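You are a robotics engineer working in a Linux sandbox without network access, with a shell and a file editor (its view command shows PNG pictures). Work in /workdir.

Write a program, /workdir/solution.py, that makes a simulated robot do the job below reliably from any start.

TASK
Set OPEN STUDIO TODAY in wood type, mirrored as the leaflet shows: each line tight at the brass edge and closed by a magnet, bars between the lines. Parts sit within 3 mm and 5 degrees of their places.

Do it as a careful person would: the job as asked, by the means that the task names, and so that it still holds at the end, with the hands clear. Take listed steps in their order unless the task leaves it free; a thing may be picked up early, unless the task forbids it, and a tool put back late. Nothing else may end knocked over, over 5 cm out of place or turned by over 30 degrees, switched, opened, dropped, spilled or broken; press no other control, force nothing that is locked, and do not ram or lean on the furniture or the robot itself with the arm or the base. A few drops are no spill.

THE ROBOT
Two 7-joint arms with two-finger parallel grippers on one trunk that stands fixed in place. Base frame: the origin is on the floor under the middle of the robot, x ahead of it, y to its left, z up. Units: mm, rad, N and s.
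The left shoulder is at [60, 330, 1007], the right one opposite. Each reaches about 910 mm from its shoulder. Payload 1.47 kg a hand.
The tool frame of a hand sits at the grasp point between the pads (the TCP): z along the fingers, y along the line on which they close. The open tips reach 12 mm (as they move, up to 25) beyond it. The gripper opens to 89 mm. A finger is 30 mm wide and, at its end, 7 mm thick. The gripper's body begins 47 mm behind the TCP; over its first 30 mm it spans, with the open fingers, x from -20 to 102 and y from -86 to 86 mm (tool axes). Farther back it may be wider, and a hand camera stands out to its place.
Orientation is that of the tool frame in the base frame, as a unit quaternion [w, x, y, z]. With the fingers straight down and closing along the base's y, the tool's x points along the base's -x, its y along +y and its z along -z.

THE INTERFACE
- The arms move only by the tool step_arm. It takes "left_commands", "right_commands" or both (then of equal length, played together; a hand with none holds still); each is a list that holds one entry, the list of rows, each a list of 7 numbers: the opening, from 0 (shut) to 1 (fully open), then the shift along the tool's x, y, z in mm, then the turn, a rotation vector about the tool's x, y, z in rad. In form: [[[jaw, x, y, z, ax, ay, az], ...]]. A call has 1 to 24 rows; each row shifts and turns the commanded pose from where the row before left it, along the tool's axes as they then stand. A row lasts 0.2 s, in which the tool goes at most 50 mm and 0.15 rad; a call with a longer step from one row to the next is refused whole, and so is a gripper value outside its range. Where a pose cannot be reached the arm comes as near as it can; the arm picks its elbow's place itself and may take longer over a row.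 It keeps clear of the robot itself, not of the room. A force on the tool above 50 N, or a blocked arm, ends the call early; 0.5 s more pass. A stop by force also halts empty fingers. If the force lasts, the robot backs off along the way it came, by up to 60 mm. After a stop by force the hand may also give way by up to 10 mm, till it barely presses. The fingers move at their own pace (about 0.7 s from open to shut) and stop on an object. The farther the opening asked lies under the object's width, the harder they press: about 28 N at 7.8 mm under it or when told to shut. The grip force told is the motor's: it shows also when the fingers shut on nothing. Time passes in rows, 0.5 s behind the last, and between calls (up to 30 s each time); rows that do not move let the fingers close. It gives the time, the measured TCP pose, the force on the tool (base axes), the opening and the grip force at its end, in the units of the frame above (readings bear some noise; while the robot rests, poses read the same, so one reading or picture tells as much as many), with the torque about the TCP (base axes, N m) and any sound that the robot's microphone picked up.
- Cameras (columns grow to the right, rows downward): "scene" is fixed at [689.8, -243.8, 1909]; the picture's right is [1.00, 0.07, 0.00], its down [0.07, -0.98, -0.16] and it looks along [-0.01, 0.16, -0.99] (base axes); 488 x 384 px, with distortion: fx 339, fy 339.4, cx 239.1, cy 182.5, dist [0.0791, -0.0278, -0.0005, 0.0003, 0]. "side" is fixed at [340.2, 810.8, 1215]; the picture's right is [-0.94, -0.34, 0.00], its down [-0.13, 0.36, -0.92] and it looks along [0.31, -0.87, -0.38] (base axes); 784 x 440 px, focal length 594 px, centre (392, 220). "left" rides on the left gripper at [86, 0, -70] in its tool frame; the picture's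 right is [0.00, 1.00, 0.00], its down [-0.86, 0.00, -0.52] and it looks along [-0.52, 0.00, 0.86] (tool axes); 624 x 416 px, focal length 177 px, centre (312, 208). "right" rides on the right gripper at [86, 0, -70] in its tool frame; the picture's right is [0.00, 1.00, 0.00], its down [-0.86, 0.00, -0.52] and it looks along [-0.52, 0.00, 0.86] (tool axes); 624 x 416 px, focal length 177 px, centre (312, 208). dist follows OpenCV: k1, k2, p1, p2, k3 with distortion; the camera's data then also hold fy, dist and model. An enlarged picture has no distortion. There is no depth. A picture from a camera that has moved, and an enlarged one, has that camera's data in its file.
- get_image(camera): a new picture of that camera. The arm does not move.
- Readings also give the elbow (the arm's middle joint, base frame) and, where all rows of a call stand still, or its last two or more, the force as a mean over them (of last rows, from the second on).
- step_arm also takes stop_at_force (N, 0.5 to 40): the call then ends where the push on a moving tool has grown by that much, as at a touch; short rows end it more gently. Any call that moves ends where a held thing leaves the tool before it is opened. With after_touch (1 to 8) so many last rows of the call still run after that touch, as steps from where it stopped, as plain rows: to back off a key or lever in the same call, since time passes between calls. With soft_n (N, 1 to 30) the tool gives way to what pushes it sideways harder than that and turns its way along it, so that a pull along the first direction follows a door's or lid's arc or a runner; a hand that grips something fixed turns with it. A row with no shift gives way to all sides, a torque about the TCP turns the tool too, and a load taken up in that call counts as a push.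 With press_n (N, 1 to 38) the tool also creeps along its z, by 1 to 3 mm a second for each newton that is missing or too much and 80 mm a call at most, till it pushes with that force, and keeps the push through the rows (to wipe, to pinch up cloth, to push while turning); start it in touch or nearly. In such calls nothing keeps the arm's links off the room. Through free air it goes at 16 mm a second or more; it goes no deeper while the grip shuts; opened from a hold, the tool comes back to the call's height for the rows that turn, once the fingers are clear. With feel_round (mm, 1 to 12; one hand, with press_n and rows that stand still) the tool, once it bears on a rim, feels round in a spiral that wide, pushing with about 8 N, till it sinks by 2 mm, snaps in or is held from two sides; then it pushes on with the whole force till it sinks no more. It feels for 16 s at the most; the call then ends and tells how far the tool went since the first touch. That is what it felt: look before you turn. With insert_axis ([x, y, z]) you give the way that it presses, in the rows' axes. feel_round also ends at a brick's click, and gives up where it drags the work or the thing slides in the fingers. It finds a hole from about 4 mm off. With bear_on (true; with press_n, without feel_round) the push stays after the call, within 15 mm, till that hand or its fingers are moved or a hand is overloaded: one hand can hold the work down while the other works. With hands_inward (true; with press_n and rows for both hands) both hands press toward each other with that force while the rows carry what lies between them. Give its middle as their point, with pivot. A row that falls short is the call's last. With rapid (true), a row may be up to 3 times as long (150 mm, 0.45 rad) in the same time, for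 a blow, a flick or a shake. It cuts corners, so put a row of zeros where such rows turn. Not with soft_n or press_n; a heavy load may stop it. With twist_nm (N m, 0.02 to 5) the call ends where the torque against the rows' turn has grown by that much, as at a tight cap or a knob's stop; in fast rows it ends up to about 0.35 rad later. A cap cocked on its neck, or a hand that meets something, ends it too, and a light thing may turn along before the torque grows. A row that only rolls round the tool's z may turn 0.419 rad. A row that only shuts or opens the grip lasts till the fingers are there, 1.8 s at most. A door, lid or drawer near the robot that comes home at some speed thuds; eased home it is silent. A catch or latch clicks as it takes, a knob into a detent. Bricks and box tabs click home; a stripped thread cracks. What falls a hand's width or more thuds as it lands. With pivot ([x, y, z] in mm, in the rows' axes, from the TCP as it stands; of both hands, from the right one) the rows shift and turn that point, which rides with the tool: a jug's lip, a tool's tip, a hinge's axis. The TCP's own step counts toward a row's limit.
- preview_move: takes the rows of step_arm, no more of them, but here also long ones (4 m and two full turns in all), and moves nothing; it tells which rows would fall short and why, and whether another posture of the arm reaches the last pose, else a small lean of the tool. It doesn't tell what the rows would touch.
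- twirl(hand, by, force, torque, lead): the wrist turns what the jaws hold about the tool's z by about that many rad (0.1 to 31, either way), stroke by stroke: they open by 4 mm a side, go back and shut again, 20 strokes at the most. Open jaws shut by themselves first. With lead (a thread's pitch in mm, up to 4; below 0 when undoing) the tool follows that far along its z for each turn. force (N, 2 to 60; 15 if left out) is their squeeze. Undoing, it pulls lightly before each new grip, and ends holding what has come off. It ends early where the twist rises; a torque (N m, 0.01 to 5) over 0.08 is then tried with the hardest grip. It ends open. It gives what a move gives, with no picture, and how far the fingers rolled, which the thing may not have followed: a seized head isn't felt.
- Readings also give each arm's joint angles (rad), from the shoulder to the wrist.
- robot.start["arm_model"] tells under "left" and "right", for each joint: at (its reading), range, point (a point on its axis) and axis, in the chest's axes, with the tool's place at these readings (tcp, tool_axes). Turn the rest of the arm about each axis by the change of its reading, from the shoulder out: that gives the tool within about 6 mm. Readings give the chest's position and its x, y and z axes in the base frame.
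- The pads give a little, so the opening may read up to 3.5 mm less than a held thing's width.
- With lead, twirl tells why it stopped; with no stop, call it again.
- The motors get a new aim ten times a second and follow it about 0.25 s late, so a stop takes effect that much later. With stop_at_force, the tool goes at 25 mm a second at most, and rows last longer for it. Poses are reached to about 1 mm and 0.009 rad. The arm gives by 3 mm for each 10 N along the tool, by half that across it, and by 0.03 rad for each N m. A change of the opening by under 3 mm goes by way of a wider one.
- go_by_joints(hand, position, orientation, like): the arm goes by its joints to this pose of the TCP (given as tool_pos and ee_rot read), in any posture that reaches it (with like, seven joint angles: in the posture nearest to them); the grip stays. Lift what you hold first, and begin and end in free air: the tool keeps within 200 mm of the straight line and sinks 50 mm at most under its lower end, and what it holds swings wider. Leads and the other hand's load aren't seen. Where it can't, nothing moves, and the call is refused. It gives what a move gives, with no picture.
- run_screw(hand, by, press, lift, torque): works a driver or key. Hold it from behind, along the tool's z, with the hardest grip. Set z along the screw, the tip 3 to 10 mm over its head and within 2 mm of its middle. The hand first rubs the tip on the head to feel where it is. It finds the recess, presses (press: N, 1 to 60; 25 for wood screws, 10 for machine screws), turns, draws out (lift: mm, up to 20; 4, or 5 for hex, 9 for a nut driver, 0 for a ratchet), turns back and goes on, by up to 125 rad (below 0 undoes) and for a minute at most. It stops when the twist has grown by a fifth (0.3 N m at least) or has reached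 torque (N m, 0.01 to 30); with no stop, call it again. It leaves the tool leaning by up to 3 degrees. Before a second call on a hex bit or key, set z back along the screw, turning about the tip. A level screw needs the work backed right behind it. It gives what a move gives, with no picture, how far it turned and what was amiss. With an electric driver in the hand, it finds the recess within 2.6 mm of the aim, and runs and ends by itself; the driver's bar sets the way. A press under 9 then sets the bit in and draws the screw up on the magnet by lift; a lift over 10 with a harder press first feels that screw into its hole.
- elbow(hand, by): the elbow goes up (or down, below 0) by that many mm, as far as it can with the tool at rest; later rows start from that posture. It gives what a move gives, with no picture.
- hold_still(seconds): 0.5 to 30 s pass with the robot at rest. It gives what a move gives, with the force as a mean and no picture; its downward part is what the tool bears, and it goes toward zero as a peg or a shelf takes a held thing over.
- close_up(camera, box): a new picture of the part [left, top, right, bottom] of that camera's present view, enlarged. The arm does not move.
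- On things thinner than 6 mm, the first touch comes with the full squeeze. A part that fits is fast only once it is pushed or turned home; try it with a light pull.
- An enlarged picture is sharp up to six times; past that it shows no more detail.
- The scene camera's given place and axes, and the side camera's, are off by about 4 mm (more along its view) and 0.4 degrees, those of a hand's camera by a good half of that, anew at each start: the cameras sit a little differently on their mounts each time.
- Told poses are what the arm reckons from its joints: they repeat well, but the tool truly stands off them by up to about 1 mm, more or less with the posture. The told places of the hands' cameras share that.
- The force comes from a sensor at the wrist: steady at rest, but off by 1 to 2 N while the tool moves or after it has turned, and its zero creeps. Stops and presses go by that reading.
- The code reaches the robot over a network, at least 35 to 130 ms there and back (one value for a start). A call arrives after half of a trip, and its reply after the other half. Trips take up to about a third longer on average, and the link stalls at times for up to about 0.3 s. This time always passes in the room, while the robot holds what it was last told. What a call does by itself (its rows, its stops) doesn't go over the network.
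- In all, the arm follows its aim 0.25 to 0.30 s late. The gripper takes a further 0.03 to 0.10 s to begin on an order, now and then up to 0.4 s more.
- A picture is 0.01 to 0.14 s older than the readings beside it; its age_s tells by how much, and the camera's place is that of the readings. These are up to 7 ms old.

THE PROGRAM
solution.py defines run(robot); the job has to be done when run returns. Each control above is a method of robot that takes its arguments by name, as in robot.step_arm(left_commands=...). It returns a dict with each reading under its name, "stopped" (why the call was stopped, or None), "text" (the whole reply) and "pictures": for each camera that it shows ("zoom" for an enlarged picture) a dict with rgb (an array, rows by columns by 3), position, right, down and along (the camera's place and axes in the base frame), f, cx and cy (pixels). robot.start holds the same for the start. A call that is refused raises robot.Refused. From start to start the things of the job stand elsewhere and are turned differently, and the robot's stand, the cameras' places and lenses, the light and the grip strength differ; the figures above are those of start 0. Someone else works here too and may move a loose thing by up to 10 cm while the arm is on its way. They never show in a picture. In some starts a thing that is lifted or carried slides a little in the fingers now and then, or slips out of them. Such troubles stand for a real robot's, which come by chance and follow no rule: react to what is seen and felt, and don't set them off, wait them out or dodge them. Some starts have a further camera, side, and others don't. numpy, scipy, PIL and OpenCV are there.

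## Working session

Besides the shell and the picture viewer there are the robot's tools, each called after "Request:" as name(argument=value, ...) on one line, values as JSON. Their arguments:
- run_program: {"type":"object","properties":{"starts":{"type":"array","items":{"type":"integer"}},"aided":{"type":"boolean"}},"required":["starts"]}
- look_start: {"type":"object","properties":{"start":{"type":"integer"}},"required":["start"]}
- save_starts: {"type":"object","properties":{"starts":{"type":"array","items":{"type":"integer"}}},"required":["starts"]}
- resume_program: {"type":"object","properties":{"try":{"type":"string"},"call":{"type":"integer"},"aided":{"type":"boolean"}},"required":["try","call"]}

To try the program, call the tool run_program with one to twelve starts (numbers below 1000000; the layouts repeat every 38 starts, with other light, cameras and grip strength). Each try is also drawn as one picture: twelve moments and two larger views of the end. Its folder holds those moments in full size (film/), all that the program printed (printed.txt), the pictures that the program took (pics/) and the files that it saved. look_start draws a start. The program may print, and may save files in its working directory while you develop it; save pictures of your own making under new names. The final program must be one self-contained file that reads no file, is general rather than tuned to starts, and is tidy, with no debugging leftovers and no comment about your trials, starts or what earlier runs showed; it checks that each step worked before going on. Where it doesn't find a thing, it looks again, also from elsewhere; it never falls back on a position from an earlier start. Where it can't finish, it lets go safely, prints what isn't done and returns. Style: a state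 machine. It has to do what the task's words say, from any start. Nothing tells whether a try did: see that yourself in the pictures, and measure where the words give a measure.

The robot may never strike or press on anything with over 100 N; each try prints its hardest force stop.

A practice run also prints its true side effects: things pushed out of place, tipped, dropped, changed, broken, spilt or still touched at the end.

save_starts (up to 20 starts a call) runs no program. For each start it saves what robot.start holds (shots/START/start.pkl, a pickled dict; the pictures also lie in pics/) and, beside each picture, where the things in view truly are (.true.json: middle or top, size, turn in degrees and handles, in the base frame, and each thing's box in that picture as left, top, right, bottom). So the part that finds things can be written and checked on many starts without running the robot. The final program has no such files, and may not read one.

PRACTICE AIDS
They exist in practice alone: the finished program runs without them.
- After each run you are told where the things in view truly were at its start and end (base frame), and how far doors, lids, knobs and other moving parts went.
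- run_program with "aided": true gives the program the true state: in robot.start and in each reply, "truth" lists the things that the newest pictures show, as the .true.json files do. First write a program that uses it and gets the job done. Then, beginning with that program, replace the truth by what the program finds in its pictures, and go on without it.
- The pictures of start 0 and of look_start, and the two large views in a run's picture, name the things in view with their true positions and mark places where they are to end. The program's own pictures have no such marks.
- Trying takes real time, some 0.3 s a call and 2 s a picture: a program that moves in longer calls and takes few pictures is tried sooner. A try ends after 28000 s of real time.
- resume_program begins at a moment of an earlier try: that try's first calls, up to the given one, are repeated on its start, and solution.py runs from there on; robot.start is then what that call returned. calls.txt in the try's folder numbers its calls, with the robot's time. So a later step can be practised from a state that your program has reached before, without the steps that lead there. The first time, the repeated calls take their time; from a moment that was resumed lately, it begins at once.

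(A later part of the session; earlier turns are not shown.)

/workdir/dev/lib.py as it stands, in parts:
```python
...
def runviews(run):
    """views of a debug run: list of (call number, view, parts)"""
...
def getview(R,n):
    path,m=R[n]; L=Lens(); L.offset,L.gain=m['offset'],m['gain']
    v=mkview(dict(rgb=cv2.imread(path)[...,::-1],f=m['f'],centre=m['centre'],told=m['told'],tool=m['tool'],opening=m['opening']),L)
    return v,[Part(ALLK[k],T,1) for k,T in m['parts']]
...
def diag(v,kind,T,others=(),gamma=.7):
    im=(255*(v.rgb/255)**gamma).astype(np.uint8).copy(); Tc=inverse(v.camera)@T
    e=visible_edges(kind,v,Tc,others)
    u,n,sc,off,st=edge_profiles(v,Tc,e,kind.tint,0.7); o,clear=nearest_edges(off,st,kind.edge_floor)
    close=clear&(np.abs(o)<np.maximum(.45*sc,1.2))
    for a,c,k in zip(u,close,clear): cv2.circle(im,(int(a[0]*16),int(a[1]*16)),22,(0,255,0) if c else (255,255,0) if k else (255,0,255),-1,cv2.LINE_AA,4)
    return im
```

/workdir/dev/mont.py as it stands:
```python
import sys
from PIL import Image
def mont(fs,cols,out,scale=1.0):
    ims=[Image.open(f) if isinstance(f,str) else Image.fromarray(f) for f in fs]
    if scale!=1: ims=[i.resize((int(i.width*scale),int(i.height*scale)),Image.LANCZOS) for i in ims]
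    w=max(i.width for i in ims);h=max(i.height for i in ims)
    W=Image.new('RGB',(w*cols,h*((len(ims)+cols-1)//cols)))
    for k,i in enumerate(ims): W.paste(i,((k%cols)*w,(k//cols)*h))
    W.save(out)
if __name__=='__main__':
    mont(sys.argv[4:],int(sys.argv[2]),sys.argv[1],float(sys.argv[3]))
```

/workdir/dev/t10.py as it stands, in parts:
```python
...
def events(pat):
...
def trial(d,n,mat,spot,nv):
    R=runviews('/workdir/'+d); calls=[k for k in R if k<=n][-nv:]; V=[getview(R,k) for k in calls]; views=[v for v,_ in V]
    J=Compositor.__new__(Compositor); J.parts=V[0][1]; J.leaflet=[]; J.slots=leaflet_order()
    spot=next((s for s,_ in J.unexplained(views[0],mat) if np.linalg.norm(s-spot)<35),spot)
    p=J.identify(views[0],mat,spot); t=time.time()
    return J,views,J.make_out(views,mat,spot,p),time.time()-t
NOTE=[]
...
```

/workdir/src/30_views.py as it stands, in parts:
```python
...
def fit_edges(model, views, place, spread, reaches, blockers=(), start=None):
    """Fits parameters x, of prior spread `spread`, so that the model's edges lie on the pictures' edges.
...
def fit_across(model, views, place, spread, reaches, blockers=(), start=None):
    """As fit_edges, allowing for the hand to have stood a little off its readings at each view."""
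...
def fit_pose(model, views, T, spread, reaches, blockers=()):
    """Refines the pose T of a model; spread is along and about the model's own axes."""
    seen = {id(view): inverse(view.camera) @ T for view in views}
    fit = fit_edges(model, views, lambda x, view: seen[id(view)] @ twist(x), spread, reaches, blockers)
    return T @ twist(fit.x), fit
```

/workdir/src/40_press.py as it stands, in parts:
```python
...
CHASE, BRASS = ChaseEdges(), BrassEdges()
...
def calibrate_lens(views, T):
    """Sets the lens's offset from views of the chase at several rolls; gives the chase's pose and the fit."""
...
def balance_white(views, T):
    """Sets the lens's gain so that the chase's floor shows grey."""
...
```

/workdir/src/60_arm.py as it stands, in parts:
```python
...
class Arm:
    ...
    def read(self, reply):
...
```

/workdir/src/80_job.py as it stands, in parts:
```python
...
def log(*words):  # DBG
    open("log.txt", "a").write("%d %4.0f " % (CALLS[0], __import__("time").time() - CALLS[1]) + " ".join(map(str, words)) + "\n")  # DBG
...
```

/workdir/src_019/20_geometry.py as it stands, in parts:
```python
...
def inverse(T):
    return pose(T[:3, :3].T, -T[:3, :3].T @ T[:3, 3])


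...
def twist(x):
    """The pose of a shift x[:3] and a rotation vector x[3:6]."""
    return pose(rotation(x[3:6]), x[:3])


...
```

```bash
cd /workdir; cat dev/t12.py; cat src/40_press.py; grep -h "lens\|touch" runs/02[01]_*/log.txt | cut -d' ' -f3- | sed 's/  */ /g' | paste - - | cut -c1-140
```

```text
exec(open('dev/lib.py').read())
import time
def sets():
    for d in sorted(glob.glob('runs/020_*')+glob.glob('runs/019_*')):
        R=runviews('/workdir/'+d)
        for l in open(d+'/log.txt'):
            if ' lens ' in l:
                n=int(l.split()[0]); ns=[k for k in R if k<=n][-5:]
                def mk(ns=ns,R=R):
                    V=[getview(R,k)[0] for k in ns]
                    for v in V: v.lens=V[0].lens
                    balance_white(V,np.eye(4)); return V
                yield d[5:]+' '+l.split()[3],mk
if __name__=='__main__':
  for name,mk in sets():
    V=mk(); t=time.time(); T,f=calibrate_lens(V,np.eye(4)); s=[f.support]; t=time.time()-t
    o=V[0].lens.offset.copy()
    T2,f2=calibrate_lens(V,T)
    print(name,round(f.support,2),round(f2.support,2),f.x[:3].round(1),(f.x[3:6]*1e3).round(1),f2.x[:3].round(1),(f2.x[3:6]*1e3).round(1),f2.x[6:9].round(1),round(t,1))


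# --------------------------------------------------------------------------- the chase

def chase_boxes(T=np.eye(4), top=WALL_HEIGHT):
    (xi, yi), (xo, yo) = CHASE_INNER, CHASE_OUTER
    spans = [((xi, xo), (-yo, yo)), ((-xi, xi), (yi, yo))] + [(tooth, (-BRASS_Y, yi)) for tooth in TEETH]
    return [(T, (min(s * x0, s * x1), min(s * y0, s * y1), BED_Z), (max(s * x0, s * x1), max(s * y0, s * y1), top))
            for (x0, x1), (y0, y1) in spans for s in (1, -1)]


def walls_near(point):
    return chase_boxes() if np.all(np.abs(point[:2]) < np.add(CHASE_OUTER, 50)) else []


class ChaseEdges:
    """Every crease of the chase, of whatever shade."""

    tint, edge_floor = None, 2.5

    def __init__(self):
        (xi, yi), (xo, yo), h, c, face = CHASE_INNER, CHASE_OUTER, WALL_HEIGHT, CHAMFER, -BRASS_Y
        lines = [((x, -88, z), (x, 88, z), 4) for x, z in ((xi, 0), (xi, h - c), (xi + c, h), (xo - c, h))]
        lines += [((-77, y, h), (77, y, h), 4) for y in (yi + c, yo - c)]
        for a, b in TEETH:
            lines += [((a + 2, y, z), (b - 2, y, z), 3) for y, z in ((face, 0), (face, h - c), (face + c, h))]
            for x, inward in ((a, 1), (b, -1)):
                if abs(x) < xi:
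                    lines += [((x + inward * c, face + 1.5, h), (x + inward * c, yi - 0.5, h), 1.5),
                              ((x, face + 0.5, 0), (x, yi - 0.5, 0), 2), ((x, face, 1), (x, face, h - 2), 2)]
        points = [along(a, b, spacing) for a, b, spacing in lines]
        tangents = np.vstack([np.tile(np.subtract(b, a) / np.linalg.norm(np.subtract(b, a)), (len(p), 1))
                              for (a, b, _), p in zip(lines, points)])
        points = np.vstack(points)
        self.points = np.vstack([points, points * [-1, -1, 1]])
        self.tangents = np.vstack([tangents, tangents * [-1, -1, 1]])
        self.solids = chase_boxes(top=WALL_HEIGHT - CHAMFER)

    def edges(self, view, T, _):
        keep = ~hidden(inverse(T)[:3, 3], self.points, self.solids)
        return Edges(self.points[keep], self.tangents[keep], self.tangents[keep])


class BrassEdges:
    """The outlines of the three brass pieces."""

    tint, edge_floor = (0.0, 1.0, -1.0), 4.0

    def __init__(self):
        self.pieces = [BoxOutline((a, -CHASE_INNER[1], 0), (b, BRASS_Y, WALL_HEIGHT - 0.3), 2.0) for a, b in TEETH]
        self.solids = chase_boxes(top=WALL_HEIGHT - CHAMFER)[:4]

    def edges(self, view, T, _):
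        eye = inverse(T)[:3, 3]
        edges = Edges(*map(np.vstack, zip(*(piece.seen_from(eye) for piece in self.pieces))))
        keep = ~hidden(eye, edges.points, self.solids)
        return Edges(*(array[keep] for array in edges))


class BoxOutline:
    """Points on the twelve edges of a box, which may be rounded."""

    def __init__(self, low, high, spacing, end_spacing=None, rounding=0.0):
        self.corners, self.rounding = corners(low, high), rounding
        middle, half = (np.add(low, high) / 2, np.subtract(high, low) / 2)
        rows = []
        for i, s, t in product(range(3), (1, -1), (1, -1)):
            axis, first, second = np.eye(3)[i], s * np.eye(3)[i - 1], t * np.eye(3)[i - 2]
            through, extent = middle + (first + second) * half, axis * (half - 0.7 - rounding)
            step = end_spacing if end_spacing and half[i] < half.max() else spacing
            rows += [(p, axis, first, second) for p in along(through - extent, through + extent, step)]
        self.points, self.tangents, self.first, self.second = np.moveaxis(np.array(rows), 1, 0)

    def seen_from(self, eye, without_base=False):
        """The outline of the faces that are turned to the eye, if need be without the base."""
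        ray = eye - self.points
        faces = [((normal * ray).sum(1) > 0) & ~(without_base & (normal[:, 2] < 0)) for normal in (self.first, self.second)]
        rim = faces[0] != faces[1]
        inward, outward = -(self.first + self.second)[rim], np.cross(self.tangents[rim], ray[rim])
        outward /= -np.linalg.norm(outward, axis=1, keepdims=True) * np.sign((outward * inward).sum(1, keepdims=True))
        points = self.points[rim] + self.rounding * (inward + outward)
        if without_base:
            base = inward[:, 2] > 0
            points[base], inward[base] = self.points[rim][base], Z
        return Edges(points, self.tangents[rim], inward)


CHASE, BRASS = ChaseEdges(), BrassEdges()
CHASE_CORNERS = corners((-CHASE_OUTER[0], -CHASE_OUTER[1], 0), (*CHASE_OUTER, WALL_HEIGHT))


def chase_guesses(view, z, count=3):
    """Poses at which the view shows three yellow pieces in a row, with a bare floor beside them; the best first."""
    cell, reach = 2.0, 460.0
    middle = view.on_plane(np.array(view.rgb.shape[1::-1]) / 2, z)
    ticks = np.arange(-reach, reach, cell)
    r, g, b = np.moveaxis(view.smooth, -1, 0)
    yellow = view.plan(np.maximum(g - b - np.abs(r - g), 0) / (g + 60), pose(p=middle + 8 * Z), ticks, ticks)
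    bare = view.plan(np.float32((r - b < 0.2 * r + 10) & (r + b > 70)), pose(p=middle), ticks, ticks)
    near = np.arange(-30.0, 31.0, cell)
    grid = np.stack(np.broadcast_arrays(near[:, None], near[None, :], 0.0), -1)
    floor = along((0, 26, 0), (0, 176, 0), 6)[:, None] + along((-65, 0, 0), (65, 0, 0), 8)
    guesses = []
    for yaw in range(0, 180, 4):
        x, y, _ = np.moveaxis(np.abs(grid @ turn(Z, yaw)), -1, 0)
        piece, around = (y < 4.5) & (x < 20), (y > 7) & (y < 16) & (x < 29) | (y < 7) & (x > 23) & (x < 29)
        single = cv2.filter2D(yellow, -1, np.float32(piece / piece.sum() - around / around.sum()))
        step = np.round(turn(Z, yaw)[:2, 0] * PITCH / cell).astype(int)
        score = np.min([np.roll(single, k * step, (0, 1)) for k in (-1, 0, 1)], 0)
        peaks = np.argwhere(score == cv2.dilate(score, np.ones((31, 31))))
        for (i, j), way in product(peaks[np.argsort(-score[tuple(peaks.T)])[:2]], (yaw, yaw + 180)):
            T = pose(turn(Z, way), middle + [ticks[i], ticks[j], 0])
            cells = np.clip(((apply(T, floor) - middle)[..., :2] + reach) / cell, 0, len(ticks) - 1).astype(int)
            guesses.append((score[i, j] * bare[cells[..., 0], cells[..., 1]].mean() ** 3, T @ pose(p=(0, 4 - BRASS_Y, 0))))
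    chosen = []
    for score, T in sorted(guesses, key=lambda guess: -guess[0]):
        if score > 0.01 and all(distance(T, other) > 40 for other in chosen):
            chosen.append(T)
    return chosen[:count]


def fit_chase_coarsely(view, T):
    """The chase's level pose in a view, from a guess that may be some mm and degrees off."""
    T, _ = fit_pose(BRASS, [view], T, (15, 15, 0, 0, 0, 0.1), (9, 6, 4))
    T, _ = fit_pose(CHASE, [view], T, (3, 3, 6, 0, 0, 0.03), (4, 3, 2, 1.5))
    return fit_pose(CHASE, [view], T, (3, 3, 6, 0, 0, 0.02), (2, 1.5, 1, 0.7, 0.5))


def fit_chase_closely(views, blockers):
    """The chase's pose where it should be at the origin. Its ends have like edges side by side, so each is tried."""
    guesses = [pose(p=shift * Y) for shift in (0, -2.5, 2.5, -5, 5)] + [fit_chase_coarsely(views[0], np.eye(4))[0]]
    fits = [fit_pose(CHASE, views, T, (1.5, 1.5, 0.7, 0, 0, 0.004), (1.5, 1.0, 0.7, 0.6, 0.5), blockers) for T in guesses]
    return max(fits, key=lambda fit: fit[1].support - 0.015 * min(np.linalg.norm(fit[0][:3, 3]), 10))


def calibrate_lens(views, T):
    """Sets the lens's offset from views of the chase at several rolls; gives the chase's pose and the fit."""
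    lens = views[0].lens
    start = {id(view): inverse(view.camera) @ T for view in views}

    def place(x, view):
        return inverse(twist(x[:6])) @ start[id(view)] @ twist(x[6:])

    spread = (3, 3, 3, 0.005, 0.005, 0.005, 10, 10, 3, 0, 0, 0.05)
    fit = fit_edges(BRASS, views, place, spread, (8, 6, 4, 3, 2, 1.5))
    fit = fit_edges(CHASE, views, place, spread, (4, 3, 3, 2, 2, 1.5, 1.5, 1, 1), start=fit.x)
    fit = fit_across(CHASE, views, place, spread, (1, 1, 0.8, 0.6, 0.5, 0.5), start=fit.x)
    lens.offset = lens.offset @ twist(fit.x[:6])
    return T @ twist(fit.x[6:]), fit


def balance_white(views, T):
    """Sets the lens's gain so that the chase's floor shows grey."""
    floor = apply(T, along((-60, 0, 0), (60, 0, 0), 10)[:, None] + along((0, -70, 0), (0, 70, 0), 10)).reshape(-1, 3)
    samples = []
    for view in views:
        u = view.project(floor)
        u = u[view.contains(u) & ~hidden(view.camera[:3, 3], floor, view.finger_boxes())].astype(int)
        samples.append(view.rgb[u[:, 1], u[:, 0]])
    shade = np.median(np.vstack(samples), 0)
    views[0].lens.gain = np.float32(shade.mean() / shade)
 69 lens right [-0. 1.5 0.1] [-0.1 5.9 -0.9] [2.3 1.7 0.6] 0.8 [0.99 0.99 1.02]	 79 touch True 0.47 [-0.2 -0.3 0.5] 29.6
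118 lens left [-1.3 1. 1.6] [ 3.9 -2. 0.4] [2.7 2.2 3.4] 0.79 [0.96 1. 1.04]	128 touch True -2.87 [0. 0.1 0.4] 29.6
 77 lens right [ 4.3 -0.5 -2.6] [-5.6 -6.2 6.1] [0.4 2.9 1.3] 0.73 [1.06 0.98 0.97]	 89 touch True -0.84 [-0.2 -0. 0.3] 29.7
130 lens left [0.1 5.2 6.7] [ 0.1 0.8 -4.5] [1.2 4.1 4.3] 0.84 [1.02 0.97 1.01]	142 touch True -4.04 [0.1 0.1 0.5] 29.7
 76 lens right [ 1.6 -3.4 2.7] [-1.2 -3.2 3.1] [-0.9 0.9 2. ] 0.8 [1.07 0.99 0.94]	 88 touch True -0.84 [-0.6 -0.2 -0.1] 29.6
128 lens left [-0.8 3.5 3.5] [ 2.5 -0.5 0.7] [-2.4 2.6 2.3] 0.74 [1.05 0.99 0.96]	140 touch True -2.67 [ 0.1 -0.1 0.1] 29.6
 76 lens right [0.8 0.1 0.2] [-0.5 -0.3 -3.8] [ 1.1 -0.3 -1.8] 0.78 [1.05 1. 0.95]	 86 touch True 2.38 [-0.1 -0.2 0.2] 29.6
124 lens left [1.1 0.2 0.7] [-1.7 1.6 -0.6] [ 2.3 -0.5 2.6] 0.9 [1.07 1. 0.93]	134 touch True -2.27 [-0.2 -0.2 0. ] 29.6
 73 lens right [ 0.4 -1.5 2.1] [1.1 0.5 0.4] [ 0.2 0.6 -1.2] 0.77 [1.01 0.99 1. ]	 83 touch True 1.13 [-0. 0.2 0.5] 29.6
122 lens left [-0.2 2.2 -0.1] [ 1.1 -4.1 5.4] [0.1 0.8 0.2] 0.81 [1.02 0.99 0.99]	131 touch True -0.75 [-0. 0.3 0.3] 29.6
 72 lens right [-2.4 3.4 -2.3] [ 2.9 -2. -0.5] [ 1.8 -3.3 4.2] 0.84 [1.03 1. 0.98]	 83 touch True -2.77 [-0. 0.1 0. ] 29.4
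126 lens left [1.7 3.1 2.9] [ 2. -1.2 -6. ] [ 0.5 -4.2 0.7] 0.83 [1.05 0.99 0.96]	137 touch True -0.35 [-0.5 0.1 0.6] 29.4
 73 lens right [ 3.3 -1.8 -0.9] [-2.1 -2.6 2.5] [-1.1 2.6 -2.2] 0.8 [1. 0.99 1.01]	 83 touch True 2.62 [-0.1 -0.1 0.4] 29.6
127 lens left [0.4 4.1 3.2] [ 8.6 -2.2 -8.1] [1.1 1.9 2.5] 0.51 [1.04 0.99 0.97]	138 touch True 0.18 [0. 0. 0.2] 29.6
 80 lens right [0.1 0.3 2.5] [-0.9 -6. -0.6] [ 2.8 -2.2 -1.4] 0.85 [1.07 0.99 0.95]	 91 touch True 2.34 [0.2 0.1 0.3] 29.4
129 lens left [ 0.5 0.9 -0.4] [ 3.8 3.8 -5.2] [ 3.5 -0.5 -0. ] 0.67 [1.01 0.99 0.99]	140 touch True 0.79 [-0.3 -0.4 0.7] 30.4
 77 lens right [ 2.5 -2. 0.3] [-2.4 -3.3 5.4] [-0.3 1.7 1.8] 0.68 [0.98 0.98 1.04]	 87 touch True -1.25 [ 0. -0.1 0.2] 30.4
126 lens left [-2.1 -1.2 -1.9] [-0.7 2.6 -4.8] [-0.6 0.8 -2.3] 0.82 [1. 0.97 1.03]	136 touch True 3.14 [-0.4 0.3 0.4] 29.5
 78 lens right [0.5 1.1 2.8] [-3.2 1.2 1. ] [3.5 0.6 2.9] 0.78 [1.02 1. 0.99]	 91 touch True -2.31 [-0.4 -0.2 0.5] 29.6
128 lens left [-0.5 1.8 3.1] [-0.2 -2.5 -6.2] [2.3 1.4 1.3] 0.84 [0.97 1. 1.03]	139 touch True -0.99 [ 0.2 -0. 0.3] 29.6
 76 lens right [ 0.1 -2.3 1.7] [-0. -8.9 7.6] [-0.3 -2.2 2.4] 0.66 [0.97 0.99 1.04]	 86 touch True -1.9 [0.4 0.2 0.6] 29.5
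126 lens left [ 0.4 0.2 -0.6] [-2.4 -1.9 7.1] [-0.5 -0.9 1.9] 0.67 [1. 0.98 1.02]	136 touch True -1.57 [-0.5 0.7 0.9] 29.5
 73 lens right [-0.4 2.5 1.2] [ 1. -1.9 2.2] [ 2.4 -1.4 0.8] 0.81 [1.03 0.98 0.99]	 83 touch True -0.39 [ 0.2 -0.2 0.2] 29.4
121 lens left [-2.3 -3.3 1. ] [-2.4 0.6 -1.3] [ 1.6 -2.5 -6.2] 0.88 [0.99 0.97 1.04]	130 touch True 6.36 [0.2 0.5 0.6] 29.4
 59 lens right [0.1 1.4 0.7] [ 0.6 5.1 -0.3] [ 2.1 1.9 -0. ] 0.8 [1. 0.99 1.01]	 70 touch True 1.06 [-0.1 -0.2 0.2] 29.6
103 lens left [-0.7 0.4 2.8] [ 3.8 -4.1 2.3] [2.4 2.2 2.1] 0.79 [0.96 1. 1.04]	113 touch True -1.58 [0.2 0.2 0.3] 29.6
 65 lens right [ 0.8 0.5 -0.6] [-0.9 -0.7 -2.6] [ 1.1 -0.2 -0.8] 0.79 [1.05 1. 0.95]	 76 touch True 1.43 [ 0.2 -0. 0.3] 29.6
112 lens left [ 1.1 -0.4 1.6] [-1.6 1.4 -1.8] [ 2.1 -0.5 1.7] 0.91 [1.07 1. 0.94]	121 touch True -1.35 [0. 0.3 0. ] 29.9
 64 lens right [ 0.3 -0.6 0.4] [1. 0.4 0.4] [-0.1 0.6 0.6] 0.78 [1.01 0.99 1. ]	 75 touch True -0.84 [ 0.2 -0.1 0.6] 29.6
112 lens left [-0.5 1.6 0.7] [ 0. -3.1 3.2] [ 0. 0.9 -0.6] 0.82 [1.02 0.99 0.99]	121 touch True 0.17 [-0.1 0.1 0.6] 29.6
 60 lens right [-2. 1.2 1.2] [ 3. -3.6 -1.6] [ 1.7 -3.4 0.1] 0.84 [1.03 1. 0.98]	 71 touch True 1.17 [-0.1 -0.2 -0.1] 29.4
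109 lens left [1.9 2.8 2.9] [ 1.2 -2.2 -5.2] [ 0.5 -4.3 0.6] 0.83 [1.05 0.99 0.96]	119 touch True -0.49 [0.1 0.1 0.6] 29.4
 63 lens right [ 2.6 -0.8 -1.7] [-0.5 1.3 -3.7] [-1.2 2.6 -1.1] 0.83 [1. 0.99 1.01]	 73 touch True 1.69 [-0.2 -0.1 0.5] 29.6
107 lens left [0.8 2.1 4.8] [ 2.4 -5.3 -1.3] [1. 2.8 2.1] 0.67 [1.04 0.99 0.97]	119 touch True 0.89 [-0.5 0.7 0.6] 29.6
 68 lens right [-0.1 1.4 1.3] [ 0.1 -4.2 -4.5] [ 2.7 -2.3 0.2] 0.85 [1.07 0.99 0.95]	 78 touch True 0.63 [-0. 0.3 0. ] 29.4
115 lens left [ 1.1 0.3 -0.1] [ 2.1 0.6 -3.6] [ 3.3 -0.6 -0.6] 0.67 [1.01 1. 0.99]	124 touch True 1.13 [ 0.1 -0.2 0.2] 30.4
 66 lens right [ 2.3 -1.5 0.8] [-0.1 -1.5 0.8] [-0.6 1.7 1.5] 0.69 [0.98 0.98 1.04]	 78 touch True -0.84 [ 0.1 -0.2 0. ] 30.4
113 lens left [-1.3 -0.6 -2.4] [-0.3 -2.5 -0.2] [-0.8 0.7 -1.4] 0.87 [1. 0.97 1.03]	122 touch True 2.29 [ 0.1 -0.6 0.5] 29.5
 65 lens right [-0. 1.8 3.2] [ 0.1 3.7 -0.2] [3.7 0.6 2.5] 0.8 [1.02 0.99 0.99]	 76 touch True -1.89 [-0.3 -0. 0.5] 29.6
111 lens left [-0.2 2.1 3.1] [ 0.9 -4.3 -3.7] [2.2 1.1 1.3] 0.85 [0.98 1. 1.02]	122 touch True -0.97 [-0.1 -0.2 0.5] 29.6
 65 lens right [-1. -1.9 1.9] [ 1.3 -2.8 -0.7] [-0.6 -2.4 2.4] 0.67 [0.98 0.99 1.03]	 76 touch True -1.87 [0.1 0. 0.5] 29.5
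114 lens left [-0.5 -0.2 0.9] [-2.1 3. 0.5] [-0.3 -1. 0.7] 0.66 [1. 0.98 1.02]	124 touch True -0.33 [-0.5 0.3 0.4] 29.5
 62 lens right [0. 2.2 1.6] [ 1.5 -2.5 1.1] [ 2.2 -1.3 0.3] 0.81 [1.04 0.97 0.99]	 73 touch True 0.2 [ 0.1 -0.3 1. ] 29.4
105 lens left [-2.1 -1.1 -2.7] [-2.6 0.4 -1.5] [ 1.5 -2.2 -1.8] 0.88 [1. 0.97 1.03]	115 touch True 1.51 [0. 0. 0.2] 29.4
```

```bash
cd /workdir; cat > /tmp/a.py <<'E'
exec(open('dev/lib.py').read())
R=runviews('/workdir/runs/021_start23')
ns=[k for k in R if k<=39][-5:]
V=[getview(R,k)[0] for k in ns]
for v in V: v.lens=V[0].lens
balance_white(V,np.eye(4))
T,f=calibrate_lens(V,np.eye(4)); print(f, T[:3,3])
ims=[]
for v in V:
    T2,f2=fit_pose(CHASE,[v],T,(2,2,2,0.01,0.01,.01),(1.5,1,.7,.5,.5)); print('  ',f2.x[:3],f2.x[3:]*1e3,round(f2.support,2),f2.count, round(fit_pose(CHASE,[v],T,(1e-3,0,0,0,0,0),(.5,))[1].support,2), v.f)
    ims.append(diag(v,CHASE,T))
mont(ims[:4],2,'pics/a.png')
for k in range(3):
    T,f=calibrate_lens(V,T); print(f.x[:3],f.x[3:6]*1e3,f.x[6:9],f.support)
E
python /tmp/a.py
```

```text
Fit(x=array([ 0.783,  2.106,  4.806,  0.002, -0.005, -0.001,  1.018,  2.819,  2.07 ,  0.   ,  0.   ,  0.   ]), support=0.6745843230403801, count=3789) [1.018 2.819 2.07 ]
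   [-0.203  0.211  0.707] [-5.97  -6.725 -0.499] 0.71 756 0.69 422.2
   [-0.169  0.42   0.403] [-6.553 -7.963 -0.76 ] 0.74 800 0.69 368.7
   [ 0.119 -0.276  0.026] [-0.738 -4.268 -1.481] 0.65 756 0.67 421.4
   [ 0.016 -0.486  0.   ] [ 0.478 -6.448  0.181] 0.66 799 0.63 369.9
   [-0.31   0.464 -0.879] [ 0.018 -4.952  1.454] 0.69 679 0.38 425.4
[ 0.213 -0.249  0.376] [ 0.044 -0.981  0.889] [-0.026 -0.001 -0.486] 0.6730870712401056
[ 0.097 -0.248  0.402] [-0.017 -0.445  0.376] [-0.003 -0.003 -0.463] 0.6717678100263852
[-0.034 -0.239  0.423] [0.028 0.11  0.206] [ 0.005 -0.009 -0.479] 0.6736147757255937
```

View /workdir/pics/a.png

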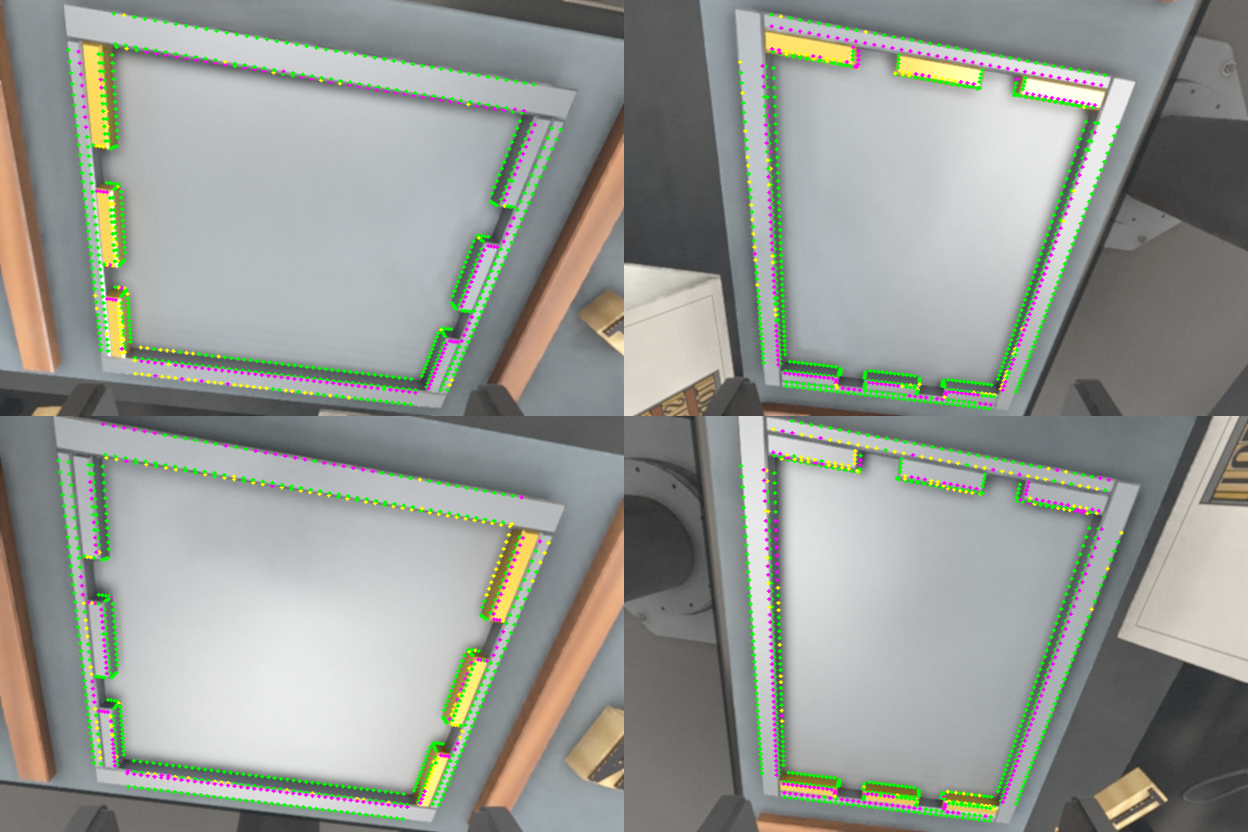

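```bash
cd /workdir; cat > /tmp/a.py <<'E'
exec(open('dev/lib.py').read())
def cal(views,T,tilt,rs=None):
    start = {id(view): inverse(view.camera) @ T for view in views}
    def place(x, view):
        return inverse(twist(x[:6])) @ start[id(view)] @ twist(x[6:])
    spread = (3, 3, 3, 0.005, 0.005, 0.005, 10, 10, 3, 0, 0, 0.05)
    fit = fit_edges(BRASS, views, place, spread, (8, 6, 4, 3, 2, 1.5))
    spread = (3, 3, 3, 0.005, 0.005, 0.005, 10, 10, 3, tilt, tilt, 0.05)
    fit = fit_edges(CHASE, views, place, spread, (4, 3, 3, 2, 2, 1.5, 1.5, 1, 1), start=fit.x)
    return fit_across(CHASE, views, place, spread, (1, 1, 0.8, 0.6, 0.5, 0.5), start=fit.x)
for s in sys.argv[1:]:
  for side in ('right','left'):
    for d in sorted(glob.glob(f'runs/0[12][901]_start{s}')):
        R=runviews('/workdir/'+d); L=open(d+'/log.txt').read().split('\n')
        l=next(l for l in L if ' lens '+side in l); n=int(l.split()[0]); ns=[k for k in R if k<=n][-5:]
        touch=float(next(x for x in L if ' touch ' in x and int(x.split()[0])>n).split()[4])
        V=[getview(R,k)[0] for k in ns]
        for v in V: v.lens=V[0].lens
        balance_white(V,np.eye(4)); out=[]
        for tilt in (0,0.005):
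            f=cal(V,np.eye(4),tilt); out+=['%.2f'%f.support,str(f.x[:3].round(1)),str((f.x[3:6]*1e3).round(1)),'z %.1f'%f.x[8],str((f.x[9:11]*1e3).round(1)) if tilt else '|']
        print(d[5:],side[0],*out,flush=True)
E
(python /tmp/a.py 23 26 34 13 > /tmp/o1 &  python /tmp/a.py 5 6 32 18 22 > /tmp/o2; wait); cat /tmp/o1 /tmp/o2 | sed 's/  */ /g'
```

```text
020_start23 r 0.83 [ 2.8 -0.8 -1.7] [-0.5 0.1 -1.1] z -1.1 | 0.83 [ 3. -0.7 -1.7] [-0. -0.9 -1.1] z -1.1 [-0.8 -1.9]
021_start23 r 0.83 [ 2.6 -0.8 -1.7] [-0.5 1.3 -3.7] z -1.1 | 0.82 [ 2.9 -0.7 -1.7] [-0.1 -0. -3.7] z -1.1 [-0.7 -2.6]
020_start23 l 0.67 [0.6 2.2 4.4] [ 1.8 -4.5 -0.8] z 2.4 | 0.71 [0.3 1.6 4.2] [-0.7 -3.5 -0.2] z 2.6 [-3.6 -6.7]
021_start23 l 0.67 [0.8 2.1 4.8] [ 2.4 -5.3 -1.3] z 2.1 | 0.70 [0.5 1.5 4.6] [-0.1 -4.4 0.1] z 2.2 [-3.2 -6.9]
020_start26 r 0.86 [0. 1.4 1.3] [ 0.1 -5.1 -3. ] z 0.2 | 0.86 [0.1 1.3 1.3] [-0.2 -5.7 -2.8] z 0.2 [ 0.9 -0.9]
021_start26 r 0.85 [-0.1 1.4 1.3] [ 0.1 -4.2 -4.5] z 0.2 | 0.85 [-0. 1.4 1.3] [-0.2 -4.6 -4.4] z 0.2 [ 0.9 -0.9]
020_start26 l 0.68 [ 1. 0.4 -0.1] [ 2.4 1.3 -4. ] z -0.3 | 0.69 [ 1.1 0.5 -0.1] [ 2.8 1. -4.1] z -0.4 [ 1.7 -2. ]
021_start26 l 0.67 [ 1.1 0.3 -0.1] [ 2.1 0.6 -3.6] z -0.6 | 0.68 [ 1.2 0.5 -0.1] [ 2.8 0.5 -3.5] z -0.5 [ 1.7 -1.8]
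020_start34 r 0.80 [-0.2 1.7 3.5] [ 0.1 4.4 -1.2] z 2.2 | 0.80 [-0.3 1.7 3.5] [ 0.3 4.5 -1.3] z 2.2 [-0.1 0.3]
021_start34 r 0.80 [-0. 1.8 3.2] [ 0.1 3.7 -0.2] z 2.5 | 0.80 [-0. 1.8 3.3] [ 0.4 3.6 -0.3] z 2.5 [-0.4 0.1]
020_start34 l 0.85 [-0.1 2.1 3.1] [ 0.7 -4.5 -3.4] z 1.5 | 0.85 [-0. 2.1 3.1] [ 0.7 -4.9 -3.7] z 1.5 [0.2 1.2]
021_start34 l 0.85 [-0.2 2.1 3.1] [ 0.9 -4.3 -3.7] z 1.3 | 0.86 [-0.1 2.1 3. ] [ 0.9 -4.5 -4.1] z 1.4 [-0. 1.]
020_start13 r 0.80 [-0. 1.4 0.8] [ 1. 6. -1.5] z -0.1 | 0.80 [0.3 1.2 0.7] [ 0.1 4.8 -1.1] z 0.0 [ 2.1 -1.7]
021_start13 r 0.80 [0.1 1.4 0.7] [ 0.6 5.1 -0.3] z -0.0 | 0.80 [0.4 1.2 0.7] [-0.3 4. 0.1] z 0.1 [ 2. -1.2]
020_start13 l 0.80 [-1.2 0.3 2.6] [ 3.5 -2.5 0.4] z 2.3 | 0.80 [-1.2 0.3 2.6] [ 3.4 -2.6 0.4] z 2.3 [-0.2 0.1]
021_start13 l 0.79 [-0.7 0.4 2.8] [ 3.8 -4.1 2.3] z 2.1 | 0.80 [-0.7 0.4 2.7] [ 3.6 -4. 2.2] z 2.2 [-0.5 -0.1]
020_start5 r 0.68 [-0.9 -1.8 1.8] [ 1.4 -3.6 0.4] z 2.5 | 0.68 [-0.6 -1.8 1.8] [ 1.5 -5. 1. ] z 2.5 [-0.1 -2. ]
021_start5 r 0.67 [-1. -1.9 1.9] [ 1.3 -2.8 -0.7] z 2.4 | 0.67 [-0.8 -1.9 1.9] [ 1.1 -3.7 -0.6] z 2.5 [ 0.2 -1.6]
020_start5 l 0.66 [ 0.2 -0.5 0.4] [-3.3 -0.6 5.1] z 0.9 | 0.67 [ 0.2 -0.7 0.4] [-4. -0.7 4.9] z 1.0 [-1.7 -1. ]
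021_start5 l 0.66 [-0.5 -0.2 0.9] [-2.1 3. 0.5] z 0.7 | 0.66 [-0.5 -0.2 0.9] [-2.1 2.9 0.6] z 0.7 [-0. 1.]
020_start6 r 0.81 [-0.2 2.2 1.6] [ 1.1 -2.2 0.1] z 0.3 | 0.81 [0.1 2.1 1.6] [ 0.6 -3.2 0.4] z 0.3 [ 1. -2.5]
021_start6 r 0.81 [0. 2.2 1.6] [ 1.5 -2.5 1.1] z 0.3 | 0.81 [0.3 2.1 1.5] [ 0.9 -3.7 1.1] z 0.4 [ 1. -2.6]
020_start6 l 0.88 [-2. -1.2 -2.6] [-2.8 -0.9 0.4] z -2.0 | 0.88 [-1.9 -1.2 -2.6] [-2.9 -1.2 0.4] z -1.9 [-0.2 1.2]
021_start6 l 0.88 [-2.1 -1.1 -2.7] [-2.6 0.4 -1.5] z -1.8 | 0.88 [-2. -1.1 -2.7] [-2.7 -0. -1.4] z -1.8 [-0.1 1.2]
020_start32 r 0.70 [ 2.5 -1.6 0.7] [-0.1 -2.3 1.8] z 1.5 | 0.71 [ 2.6 -2. 0.7] [-1.5 -2.5 0.4] z 1.4 [ 0.5 -3.5]
021_start32 r 0.69 [ 2.3 -1.5 0.8] [-0.1 -1.5 0.8] z 1.5 | 0.70 [ 2.5 -1.9 0.7] [-1.3 -2.2 0.1] z 1.4 [ 0.2 -3.3]
020_start32 l 0.87 [-1.3 -0.8 -2.5] [-0.8 -1.7 -0.7] z -1.6 | 0.87 [-1.6 -0.8 -2.4] [-0.4 -0.4 -0.7] z -1.7 [ 0.4 -3.5]
021_start32 l 0.87 [-1.3 -0.6 -2.4] [-0.3 -2.5 -0.2] z -1.4 | 0.87 [-1.7 -0.6 -2.3] [-0.1 -0.7 -0.6] z -1.6 [-0.2 -3.9]
020_start18 r 0.78 [ 0.9 0.4 -0.6] [-1.1 -0.9 -2.5] z -0.8 | 0.79 [ 1. 0.1 -0.7] [-2.1 -1.3 -2.4] z -0.8 [ 2.4 -0.5]
021_start18 r 0.79 [ 0.8 0.5 -0.6] [-0.9 -0.7 -2.6] z -0.8 | 0.79 [ 0.9 0.2 -0.7] [-2. -1.2 -2.5] z -0.7 [ 2.1 -0.8]
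020_start18 l 0.91 [ 1.5 -0.3 1.7] [-1.6 0.2 -0.4] z 1.6 | 0.90 [ 1.5 -0.2 1.7] [-1.1 0.2 0.2] z 1.6 [1.8 0.7]
021_start18 l 0.91 [ 1.1 -0.4 1.6] [-1.6 1.4 -1.8] z 1.7 | 0.91 [ 1.2 -0.3 1.7] [-1.1 1.3 -1.2] z 1.6 [1.9 0.6]
020_start22 r 0.84 [-2.1 1.4 0.9] [ 2.6 -2.9 -2.6] z 0.5 | 0.84 [-2.1 1.2 0.9] [ 1.9 -3.3 -1.7] z 0.5 [ 2.4 -0.2]
021_start22 r 0.84 [-2. 1.2 1.2] [ 3. -3.6 -1.6] z 0.1 | 0.84 [-1.9 1. 1.2] [ 2.2 -4.1 -0.8] z 0.1 [ 2.4 -0.1]
020_start22 l 0.83 [1.9 3. 2.8] [ 1.3 -2. -5.7] z 0.9 | 0.83 [2. 3.1 2.8] [ 1.8 -2.4 -5.1] z 0.8 [1.6 1.2]
021_start22 l 0.83 [1.9 2.8 2.9] [ 1.2 -2.2 -5.2] z 0.6 | 0.83 [1.9 2.9 3. ] [ 1.7 -2.6 -4.7] z 0.6 [1.9 1.3]
```

```bash
cd /workdir; cat > /tmp/b.py <<'E'
exec(open('dev/t10.py').read().split("if __name__")[0])
ev=events('021*'); idx=[int(i) for i in sys.argv[1].split(',')]
for i in idx:
    d,n,mat,spot,nv,line=ev[i]; out=[]
    for rs in ((.15,.5e-3),(.4,1.5e-3),(.8,3e-3)):
        READING_SPREAD=np.array([rs[0]]*3+[rs[1]]*3)
        J,views,p,t=trial(d,n,mat,spot,nv)
        out.append('%d'%(100*max(NOTE[0]))+(' %s %s %s'%(p.kind.name[:3],p.place.round(1),p.T[2,:3].round(2)) if p else ''))
    print(i,n,' | '.join(out),flush=True)
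E
(python /tmp/b.py 19,20,21,30,32,33,40,43,44,45 > /tmp/o1 &  python /tmp/b.py 54,58,62,75,76,80,82,88,103,28,39 > /tmp/o2; wait); cat /tmp/o1 /tmp/o2 | sed 's/  */ /g'
```

```text
19 178 78 O [ 66.7 -69.6 16.7] [-0. -0.46 0.89] | 85 O [ 66.5 -69.3 17.1] [-0. -0.46 0.89] | 84 O [ 66.5 -69.1 17.3] [-0. 0.46 0.89]
20 345 55 | 76 mag [70.2 30.9 19.2] [-0.88 -0.47 -0.12] | 76 mag [70.3 31.1 19.5] [-0.87 -0.47 -0.13]
21 418 49 | 85 mag [58.1 67. 15. ] [0.8 0.01 0.6 ] | 83 mag [58. 67.3 15.2] [-0.8 -0.01 0.6 ]
30 865 51 | 66 mag [ 68.8 134.9 8. ] [-1. 0. -0.] | 67 mag [ 68.6 134.7 8. ] [-1. 0. -0.]
32 1024 55 | 93 mag [ 68.2 132. 8. ] [1. 0. 0.] | 92 mag [ 68.1 132.1 8. ] [-1. -0. 0.]
33 1037 65 I [-5.1 15.6 11.9] [0.94 0.35 0.03] | 71 I [-4.8 20. 9.5] [ 0.94 -0.34 0.04] | 73 I [-5. 20. 9.5] [ 0.94 -0.34 0.05]
40 1214 61 | 70 I [-7.8 22. 12. ] [-0.95 0.32 0.05] | 79 I [-7.7 21.8 11.1] [-0.95 0.32 0.03]
43 1297 50 | 60 | 59
44 1309 59 | 62 P [ 58.8 -54. 11.5] [-0. -0. 1.] | 62
45 1322 66 N [60.5 -8.3 9.3] [-0. 0.01 1. ] | 78 N [59.6 -8.3 11.5] [-0. -0. 1.] | 80 N [59.5 -8.2 11.5] [-0. -0. 1.]
54 1627 46 | 76 I [-10.7 31.9 10.3] [-0.92 0.4 -0.01] | 76 I [-10.8 31.9 10.9] [-0.92 0.4 -0.01]
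58 1746 48 | 66 I [-12.1 31.4 8.4] [-0.92 0.4 -0.04] | 72 I [-11. 31.6 8.1] [-0.91 0.4 -0.03]
62 1870 68 T [ -70.5 -160.4 16. ] [-0. 1. -0.] | 78 T [ -70.2 -160. 16. ] [-0. 1. -0.] | 91 T [ -70.5 -159.9 16. ] [0. 1. 0.]
75 2363 74 Y [-51.7 22.1 15.9] [-0.9 0.43 0.01] | 85 Y [-52.2 22. 16.6] [-0.91 0.41 -0. ] | 85 Y [-51.9 23. 17.3] [-0.9 0.43 -0.03]
76 2382 77 I [-57.6 159.4 2.5] [-1. 0. -0.] | 97 I [-58.1 159.5 2.5] [-1. 0. 0.] | 97 I [-58.2 159.5 2.5] [-1. 0. 0.]
80 2546 45 | 50 | 63 I [-57.6 160.5 2.5] [1. 0. 0.]
82 2608 43 | 73 mag [-49.8 49.5 18.3] [ 0.01 -0.43 0.9 ] | 74 mag [-49.4 49.9 18.4] [-0.01 0.43 0.9 ]
88 490 78 I [15.6 42.9 15.8] [-0.86 -0.51 -0.02] | 82 I [15.8 43. 15.5] [-0.86 -0.51 -0.04] | 83 I [16. 43.3 15.1] [ 0.86 0.51 -0.03]
103 878 73 Y [-51.6 61.1 19.3] [ 0.93 0.35 -0.11] | 82 Y [-51.9 60.8 18.8] [ 0.93 0.35 -0.11] | 79 Y [-51.9 60.8 19. ] [ 0.93 0.35 -0.11]
28 803 53 | 55 | 55
39 1200 5 | 5 | 5
```

```bash
cd /workdir; for d in runs/021_*; do echo -n "${d:5} "; grep "measured magnet" $d/log.txt | tail -3 | cut -d' ' -f3- | sed 's/.*magnet//; s/  */ /g' | tr '\n' ';'; echo; done; ls runs/021_start22; grep -A14 "magnet of TODAY <-" runs/021_start22/log.txt | cut -c1-140; sed -n '/^class Slot/,/^class Terrain/p' src/70_planning.py; cat src/10_head.py
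```

```text
021_start13  0.99 [ 0.3 0.08 -0. ] 0.2 True; 0.96 [-0.06 0.26 -0. ] 0.1 True; 0.99 [ 0.74 0.01 -0. ] 0.7 True;
021_start18  0.96 [ 0.91 -0.08 0. ] 0.2 True; 1.0 [ 0.03 0.05 -0. ] 0.0 True; 0.96 [ 0.89 -0.07 0. ] 0.1 True;
021_start19  1.0 [-0.37 1.47 -0. ] 0.1 True; 0.99 [-1.97 0.67 -0. ] 0.1 True; 0.99 [ 0.06 0.38 -0. ] 0.1 True;
021_start22  0.84 [ 0.29 0.21 -0. ] 0.4 True; 0.77 [ 0.49 0.21 -0. ] 0.1 True; 0.98 [-1.89 0.02 -0. ] 0.4 True;
021_start23  0.74 [-1.44 2.23 -0. ] 0.0 True; 1.0 [ 0.1 -0.14 -0. ] 0.1 True; 0.99 [ 0.66 0.29 -0. ] 0.9 True;
021_start26  1.0 [-0.8 0.32 -0. ] 0.3 True; 1.0 [ 0.01 0.69 -1. ] 1.3 True; 0.93 [ 0.3 0.38 -0. ] 0.7 True;
021_start32  1.0 [-0.96 0.07 -0. ] 0.0 True; 0.9 [ 1.04 0.24 -0. ] 0.1 True; 0.98 [ 0.16 0.11 -0. ] 0.9 True;
021_start34  1.0 [ 0.12 0.17 -0. ] 0.1 True; 0.98 [-0.18 0.19 -0. ] 0.2 True; 0.98 [ 0.52 0.3 -0. ] 0.9 True;
021_start5  0.99 [-0.48 0.17 -0. ] 0.5 True; 0.86 [ 0.7 0.06 -0. ] 0.1 True; 0.74 [-0.01 0.13 -0. ] 0.4 True;
021_start6  0.99 [ 0.06 0.43 -0. ] 0.5 True; 1.0 [-1.05 0.31 -0. ] 0.1 True; 0.98 [-1.02 0.23 -0. ] 0.3 True;
calls.txt
film
film.png
log.txt
pics
printed.txt
solution.py
steps.txt
views.pkl
696 1466 the magnet of TODAY <- magnet at (72, 321) left cost 0.0 gap 7.0 to [-58.  48.  11.] lean 0 skew 0 w 36.0 [0. 0. 1.]
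699 1472   hover 0.99 [ 0.2  0.2 -0. ] 0.1 z 7.0
702 1478   shut 36.0 of 36.0 [ 0.5 -0.4 -0.7] [-0.   0.1  0.2]
707 1493   anchor [ 0.27 -0.   -0.36] 0.02 0.9 306 1
708 1494   in hand 0.75 [1.06 0.16 1.34] [0.11 0.07 0.07]
710 1497   above [ 0.07 -0.04 18.61] [-0.05 -0.26 -0.15]
711 1499   above [-0.03  0.16 13.91] [-0.05 -0.26 -0.15]
712 1503   lowered [-0.23  0.06  1.71] drop 1.8 [-0.2 -0.  -0.4] False
713 1508   pushed 1.08 [ 0.1  1.3 -0.3] True
714 1512   pushed 0.98 [-0.   1.3 -0.2] True
715 1517   pushed 0.88 [-0.   1.9  0.1] True
720 1524   measured magnet 0.9 [-2.11  0.28 -0.  ] 0.2 True
724 1532   anchor [-0.25  0.21  0.95] 0.01 0.85 693 2
725 1533   measured O 1.0 [ 0.37 -0.02 -0.  ] 0.1 True
725 1533   measured P 0.98 [0.34 0.07 0.  ] 0.1 True
class Slot:
    """The place of one part in the chase; line is None for a bar."""

    def __init__(self, kind, x, y, line):
        self.kind, self.line = kind, line
        self.T = pose(turn(Z, 0 if line is None else -90), (x, y, kind.high[2]))
        self.poses = [self.T, self.T @ pose(turn(Z, 180))] if kind.reversible else [self.T]

    def offset(self, part):
        return part.place - self.T[:3, 3]

    def holds(self, part):
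        """Whether the part sits here. A letter may still stand off the brass: the magnet pushes it tight."""
        dx, dy, dz = self.offset(part)
        loose = 12.0 if self.kind.outlines else 2.4
        return (part.kind is self.kind and abs(dx) < 2.3 and -2.5 < dy < loose and abs(dz) < 1.8
                and min(degrees_between(part.T, T) for T in self.poses) < (1.2 if self.line is None else 3.5))

    def __str__(self):
        return "a bar" if self.line is None else "the {} of {}".format(self.kind.name, LINES[self.line])


def leaflet_order():
    """The slots in the order of the leaflet: the bars, then each line from the brass on, closed by its magnet."""
    slots = [Slot(BAR, x, 0.0, None) for x in (PITCH / 2, -PITCH / 2)]
    for line, word in enumerate(LINES):
        y = BRASS_Y
        for kind in [LETTERS[letter] for letter in word] + [MAGNET]:
            slots.append(Slot(kind, PITCH * (1 - line), y + kind.high[0] - UNDERSIZE / 2, line))
            y += kind.size[0] - UNDERSIZE
    return slots


def channel_of(kind, T):
    """The line in whose channel a letter or magnet at T stands, or None."""
    line = round(1 - T[0, 3] / PITCH)
    inside = 0 <= line < len(LINES) and abs(T[0, 3] - PITCH * (1 - line)) < 4 and abs(T[1, 3]) < -BRASS_Y
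    square = T[2, 2] > 0.99 and abs(T[0, 1]) > 0.97
    return line if inside and square and kind is not BAR and T[2, 3] < kind.high[2] + 8 else None


@lru_cache(None)
def hand_points(opening):
    """Points on the hand's edges; all but the fingers are taken as a little larger than they are."""
    points = []
    for low, high in hand_boxes(opening):
        swell, spacing = (0, 4) if high[2] > 0 else (4, 12)
        outline = BoxOutline(np.subtract(low, swell), np.add(high, swell), spacing)
        points += [outline.points, outline.corners]
    return np.vstack(points)


class Terrain:
"""Sets OPEN STUDIO TODAY in wood type, in the order that the leaflet shows.

Lengths are in mm. The press's frame has its origin in the middle of the chase's floor, its x toward
the first line and its y away from the brass edge. A part's frame has its origin in the part's middle,
its z toward the face and its y toward the head of the letter, or along a bar or magnet.
"""
from collections import Counter, namedtuple
from functools import lru_cache
from itertools import islice, product

import cv2
import numpy as np
from scipy.spatial.transform import Rotation

LINES = ("OPEN", "STUDIO", "TODAY")

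# The press: a chase with a channel for each line, on a steel bed that lies on the desk.
WORK_HEIGHT = 762.0
BED_Z, DESK_Z = -4.0, -12.0
BED_HALF = (112.0, 355.0)
WALL_HEIGHT, CHAMFER = 12.0, 1.0
CHASE_INNER, CHASE_OUTER = (78.75, 100.0), (90.75, 106.0)
BRASS_Y = -92.0
PITCH = 58.5
TEETH = ((-78.75, -38.5), (-20.0, 20.0), (38.5, 78.75))
LEAFLET_SLOPE, LEAFLET_HEIGHT = 1.5, 260.0

# The hands.
FULL_OPENING = 89.0
PAD_HALF_WIDTH, PAD_THICKNESS = 15.0, 7.0
TIP_REACH = ((0, 22, 33, 44, 55, 67, 78, 89), (24.3, 24.8, 24.4, 23.4, 21.7, 19.1, 16.0, 12.1))
CAMERA_IN_TOOL = np.array([[0.0, -0.8562, -0.5166, 86.0],
                           [1.0, 0.0, 0.0, 0.0],
                           [0.0, -0.5166, 0.8562, -70.0],
                           [0.0, 0.0, 0.0, 1.0]])
SHOULDERS = {"left": np.array([60.0, 330.0, 1007.0]), "right": np.array([60.0, -330.0, 1007.0])}
ARM_SPAN, WRIST_BACK, WRIST_ASIDE = 649.0, 247.0, 76.0
ELBOW_OUT, ELBOW_UP = (-2.4, 0.85, 2.3, 2.27, -0.6, 1.55, 1.3), (-0.5, -0.45, 0.0, 2.3, 0.0, 1.3, 0.7)
```

```bash
cd /workdir; for d in runs/021_*; do echo "${d:5} left:$(grep -c 'left the fingers' $d/printed.txt) test:$(grep -c TEST $d/log.txt) bar-left:$(grep -c 'bar: the part left' $d/printed.txt) bar-test:$(grep -c 'TEST DROP bar' $d/log.txt) drag:$(grep -c dragged $d/log.txt) noplan:$(grep -c 'no plan' $d/log.txt) lowered-True:$(grep -c 'lowered.*True' $d/log.txt)/$(grep -c 'lowered' $d/log.txt) calls:$(tail -1 $d/log.txt | cut -d' ' -f1)"; done; grep -h dragged runs/021*/log.txt | cut -c1-150; grep -n -B3 -A12 "TEST DROP bar" runs/021_start26/log.txt | cut -c1-170 | head -60
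```

```text
021_start13 left:6 test:6 bar-left:1 bar-test:1 drag:0 noplan:0 lowered-True:0/20 calls:909
021_start18 left:6 test:6 bar-left:1 bar-test:1 drag:0 noplan:0 lowered-True:4/23 calls:1392
021_start19 left:5 test:3 bar-left:1 bar-test:1 drag:0 noplan:0 lowered-True:0/20 calls:771
021_start22 left:2 test:2 bar-left:0 bar-test:0 drag:0 noplan:0 lowered-True:0/20 calls:727
021_start23 left:11 test:8 bar-left:0 bar-test:0 drag:2 noplan:4 lowered-True:12/29 calls:2759
021_start26 left:3 test:3 bar-left:0 bar-test:0 drag:0 noplan:0 lowered-True:0/20 calls:803
021_start32 left:3 test:3 bar-left:1 bar-test:1 drag:0 noplan:0 lowered-True:0/20 calls:733
021_start34 left:3 test:3 bar-left:1 bar-test:1 drag:0 noplan:0 lowered-True:2/21 calls:872
021_start5 left:7 test:4 bar-left:1 bar-test:0 drag:0 noplan:1 lowered-True:3/23 calls:998
021_start6 left:5 test:4 bar-left:0 bar-test:0 drag:0 noplan:0 lowered-True:0/20 calls:996
1051 2080   dragged [-1.  31.9  0.5] [0.1 0.  0.1] None
1589 3159   dragged [-10.1   8.9   2.8] [ 1.5 -1.6  4.7] None
```

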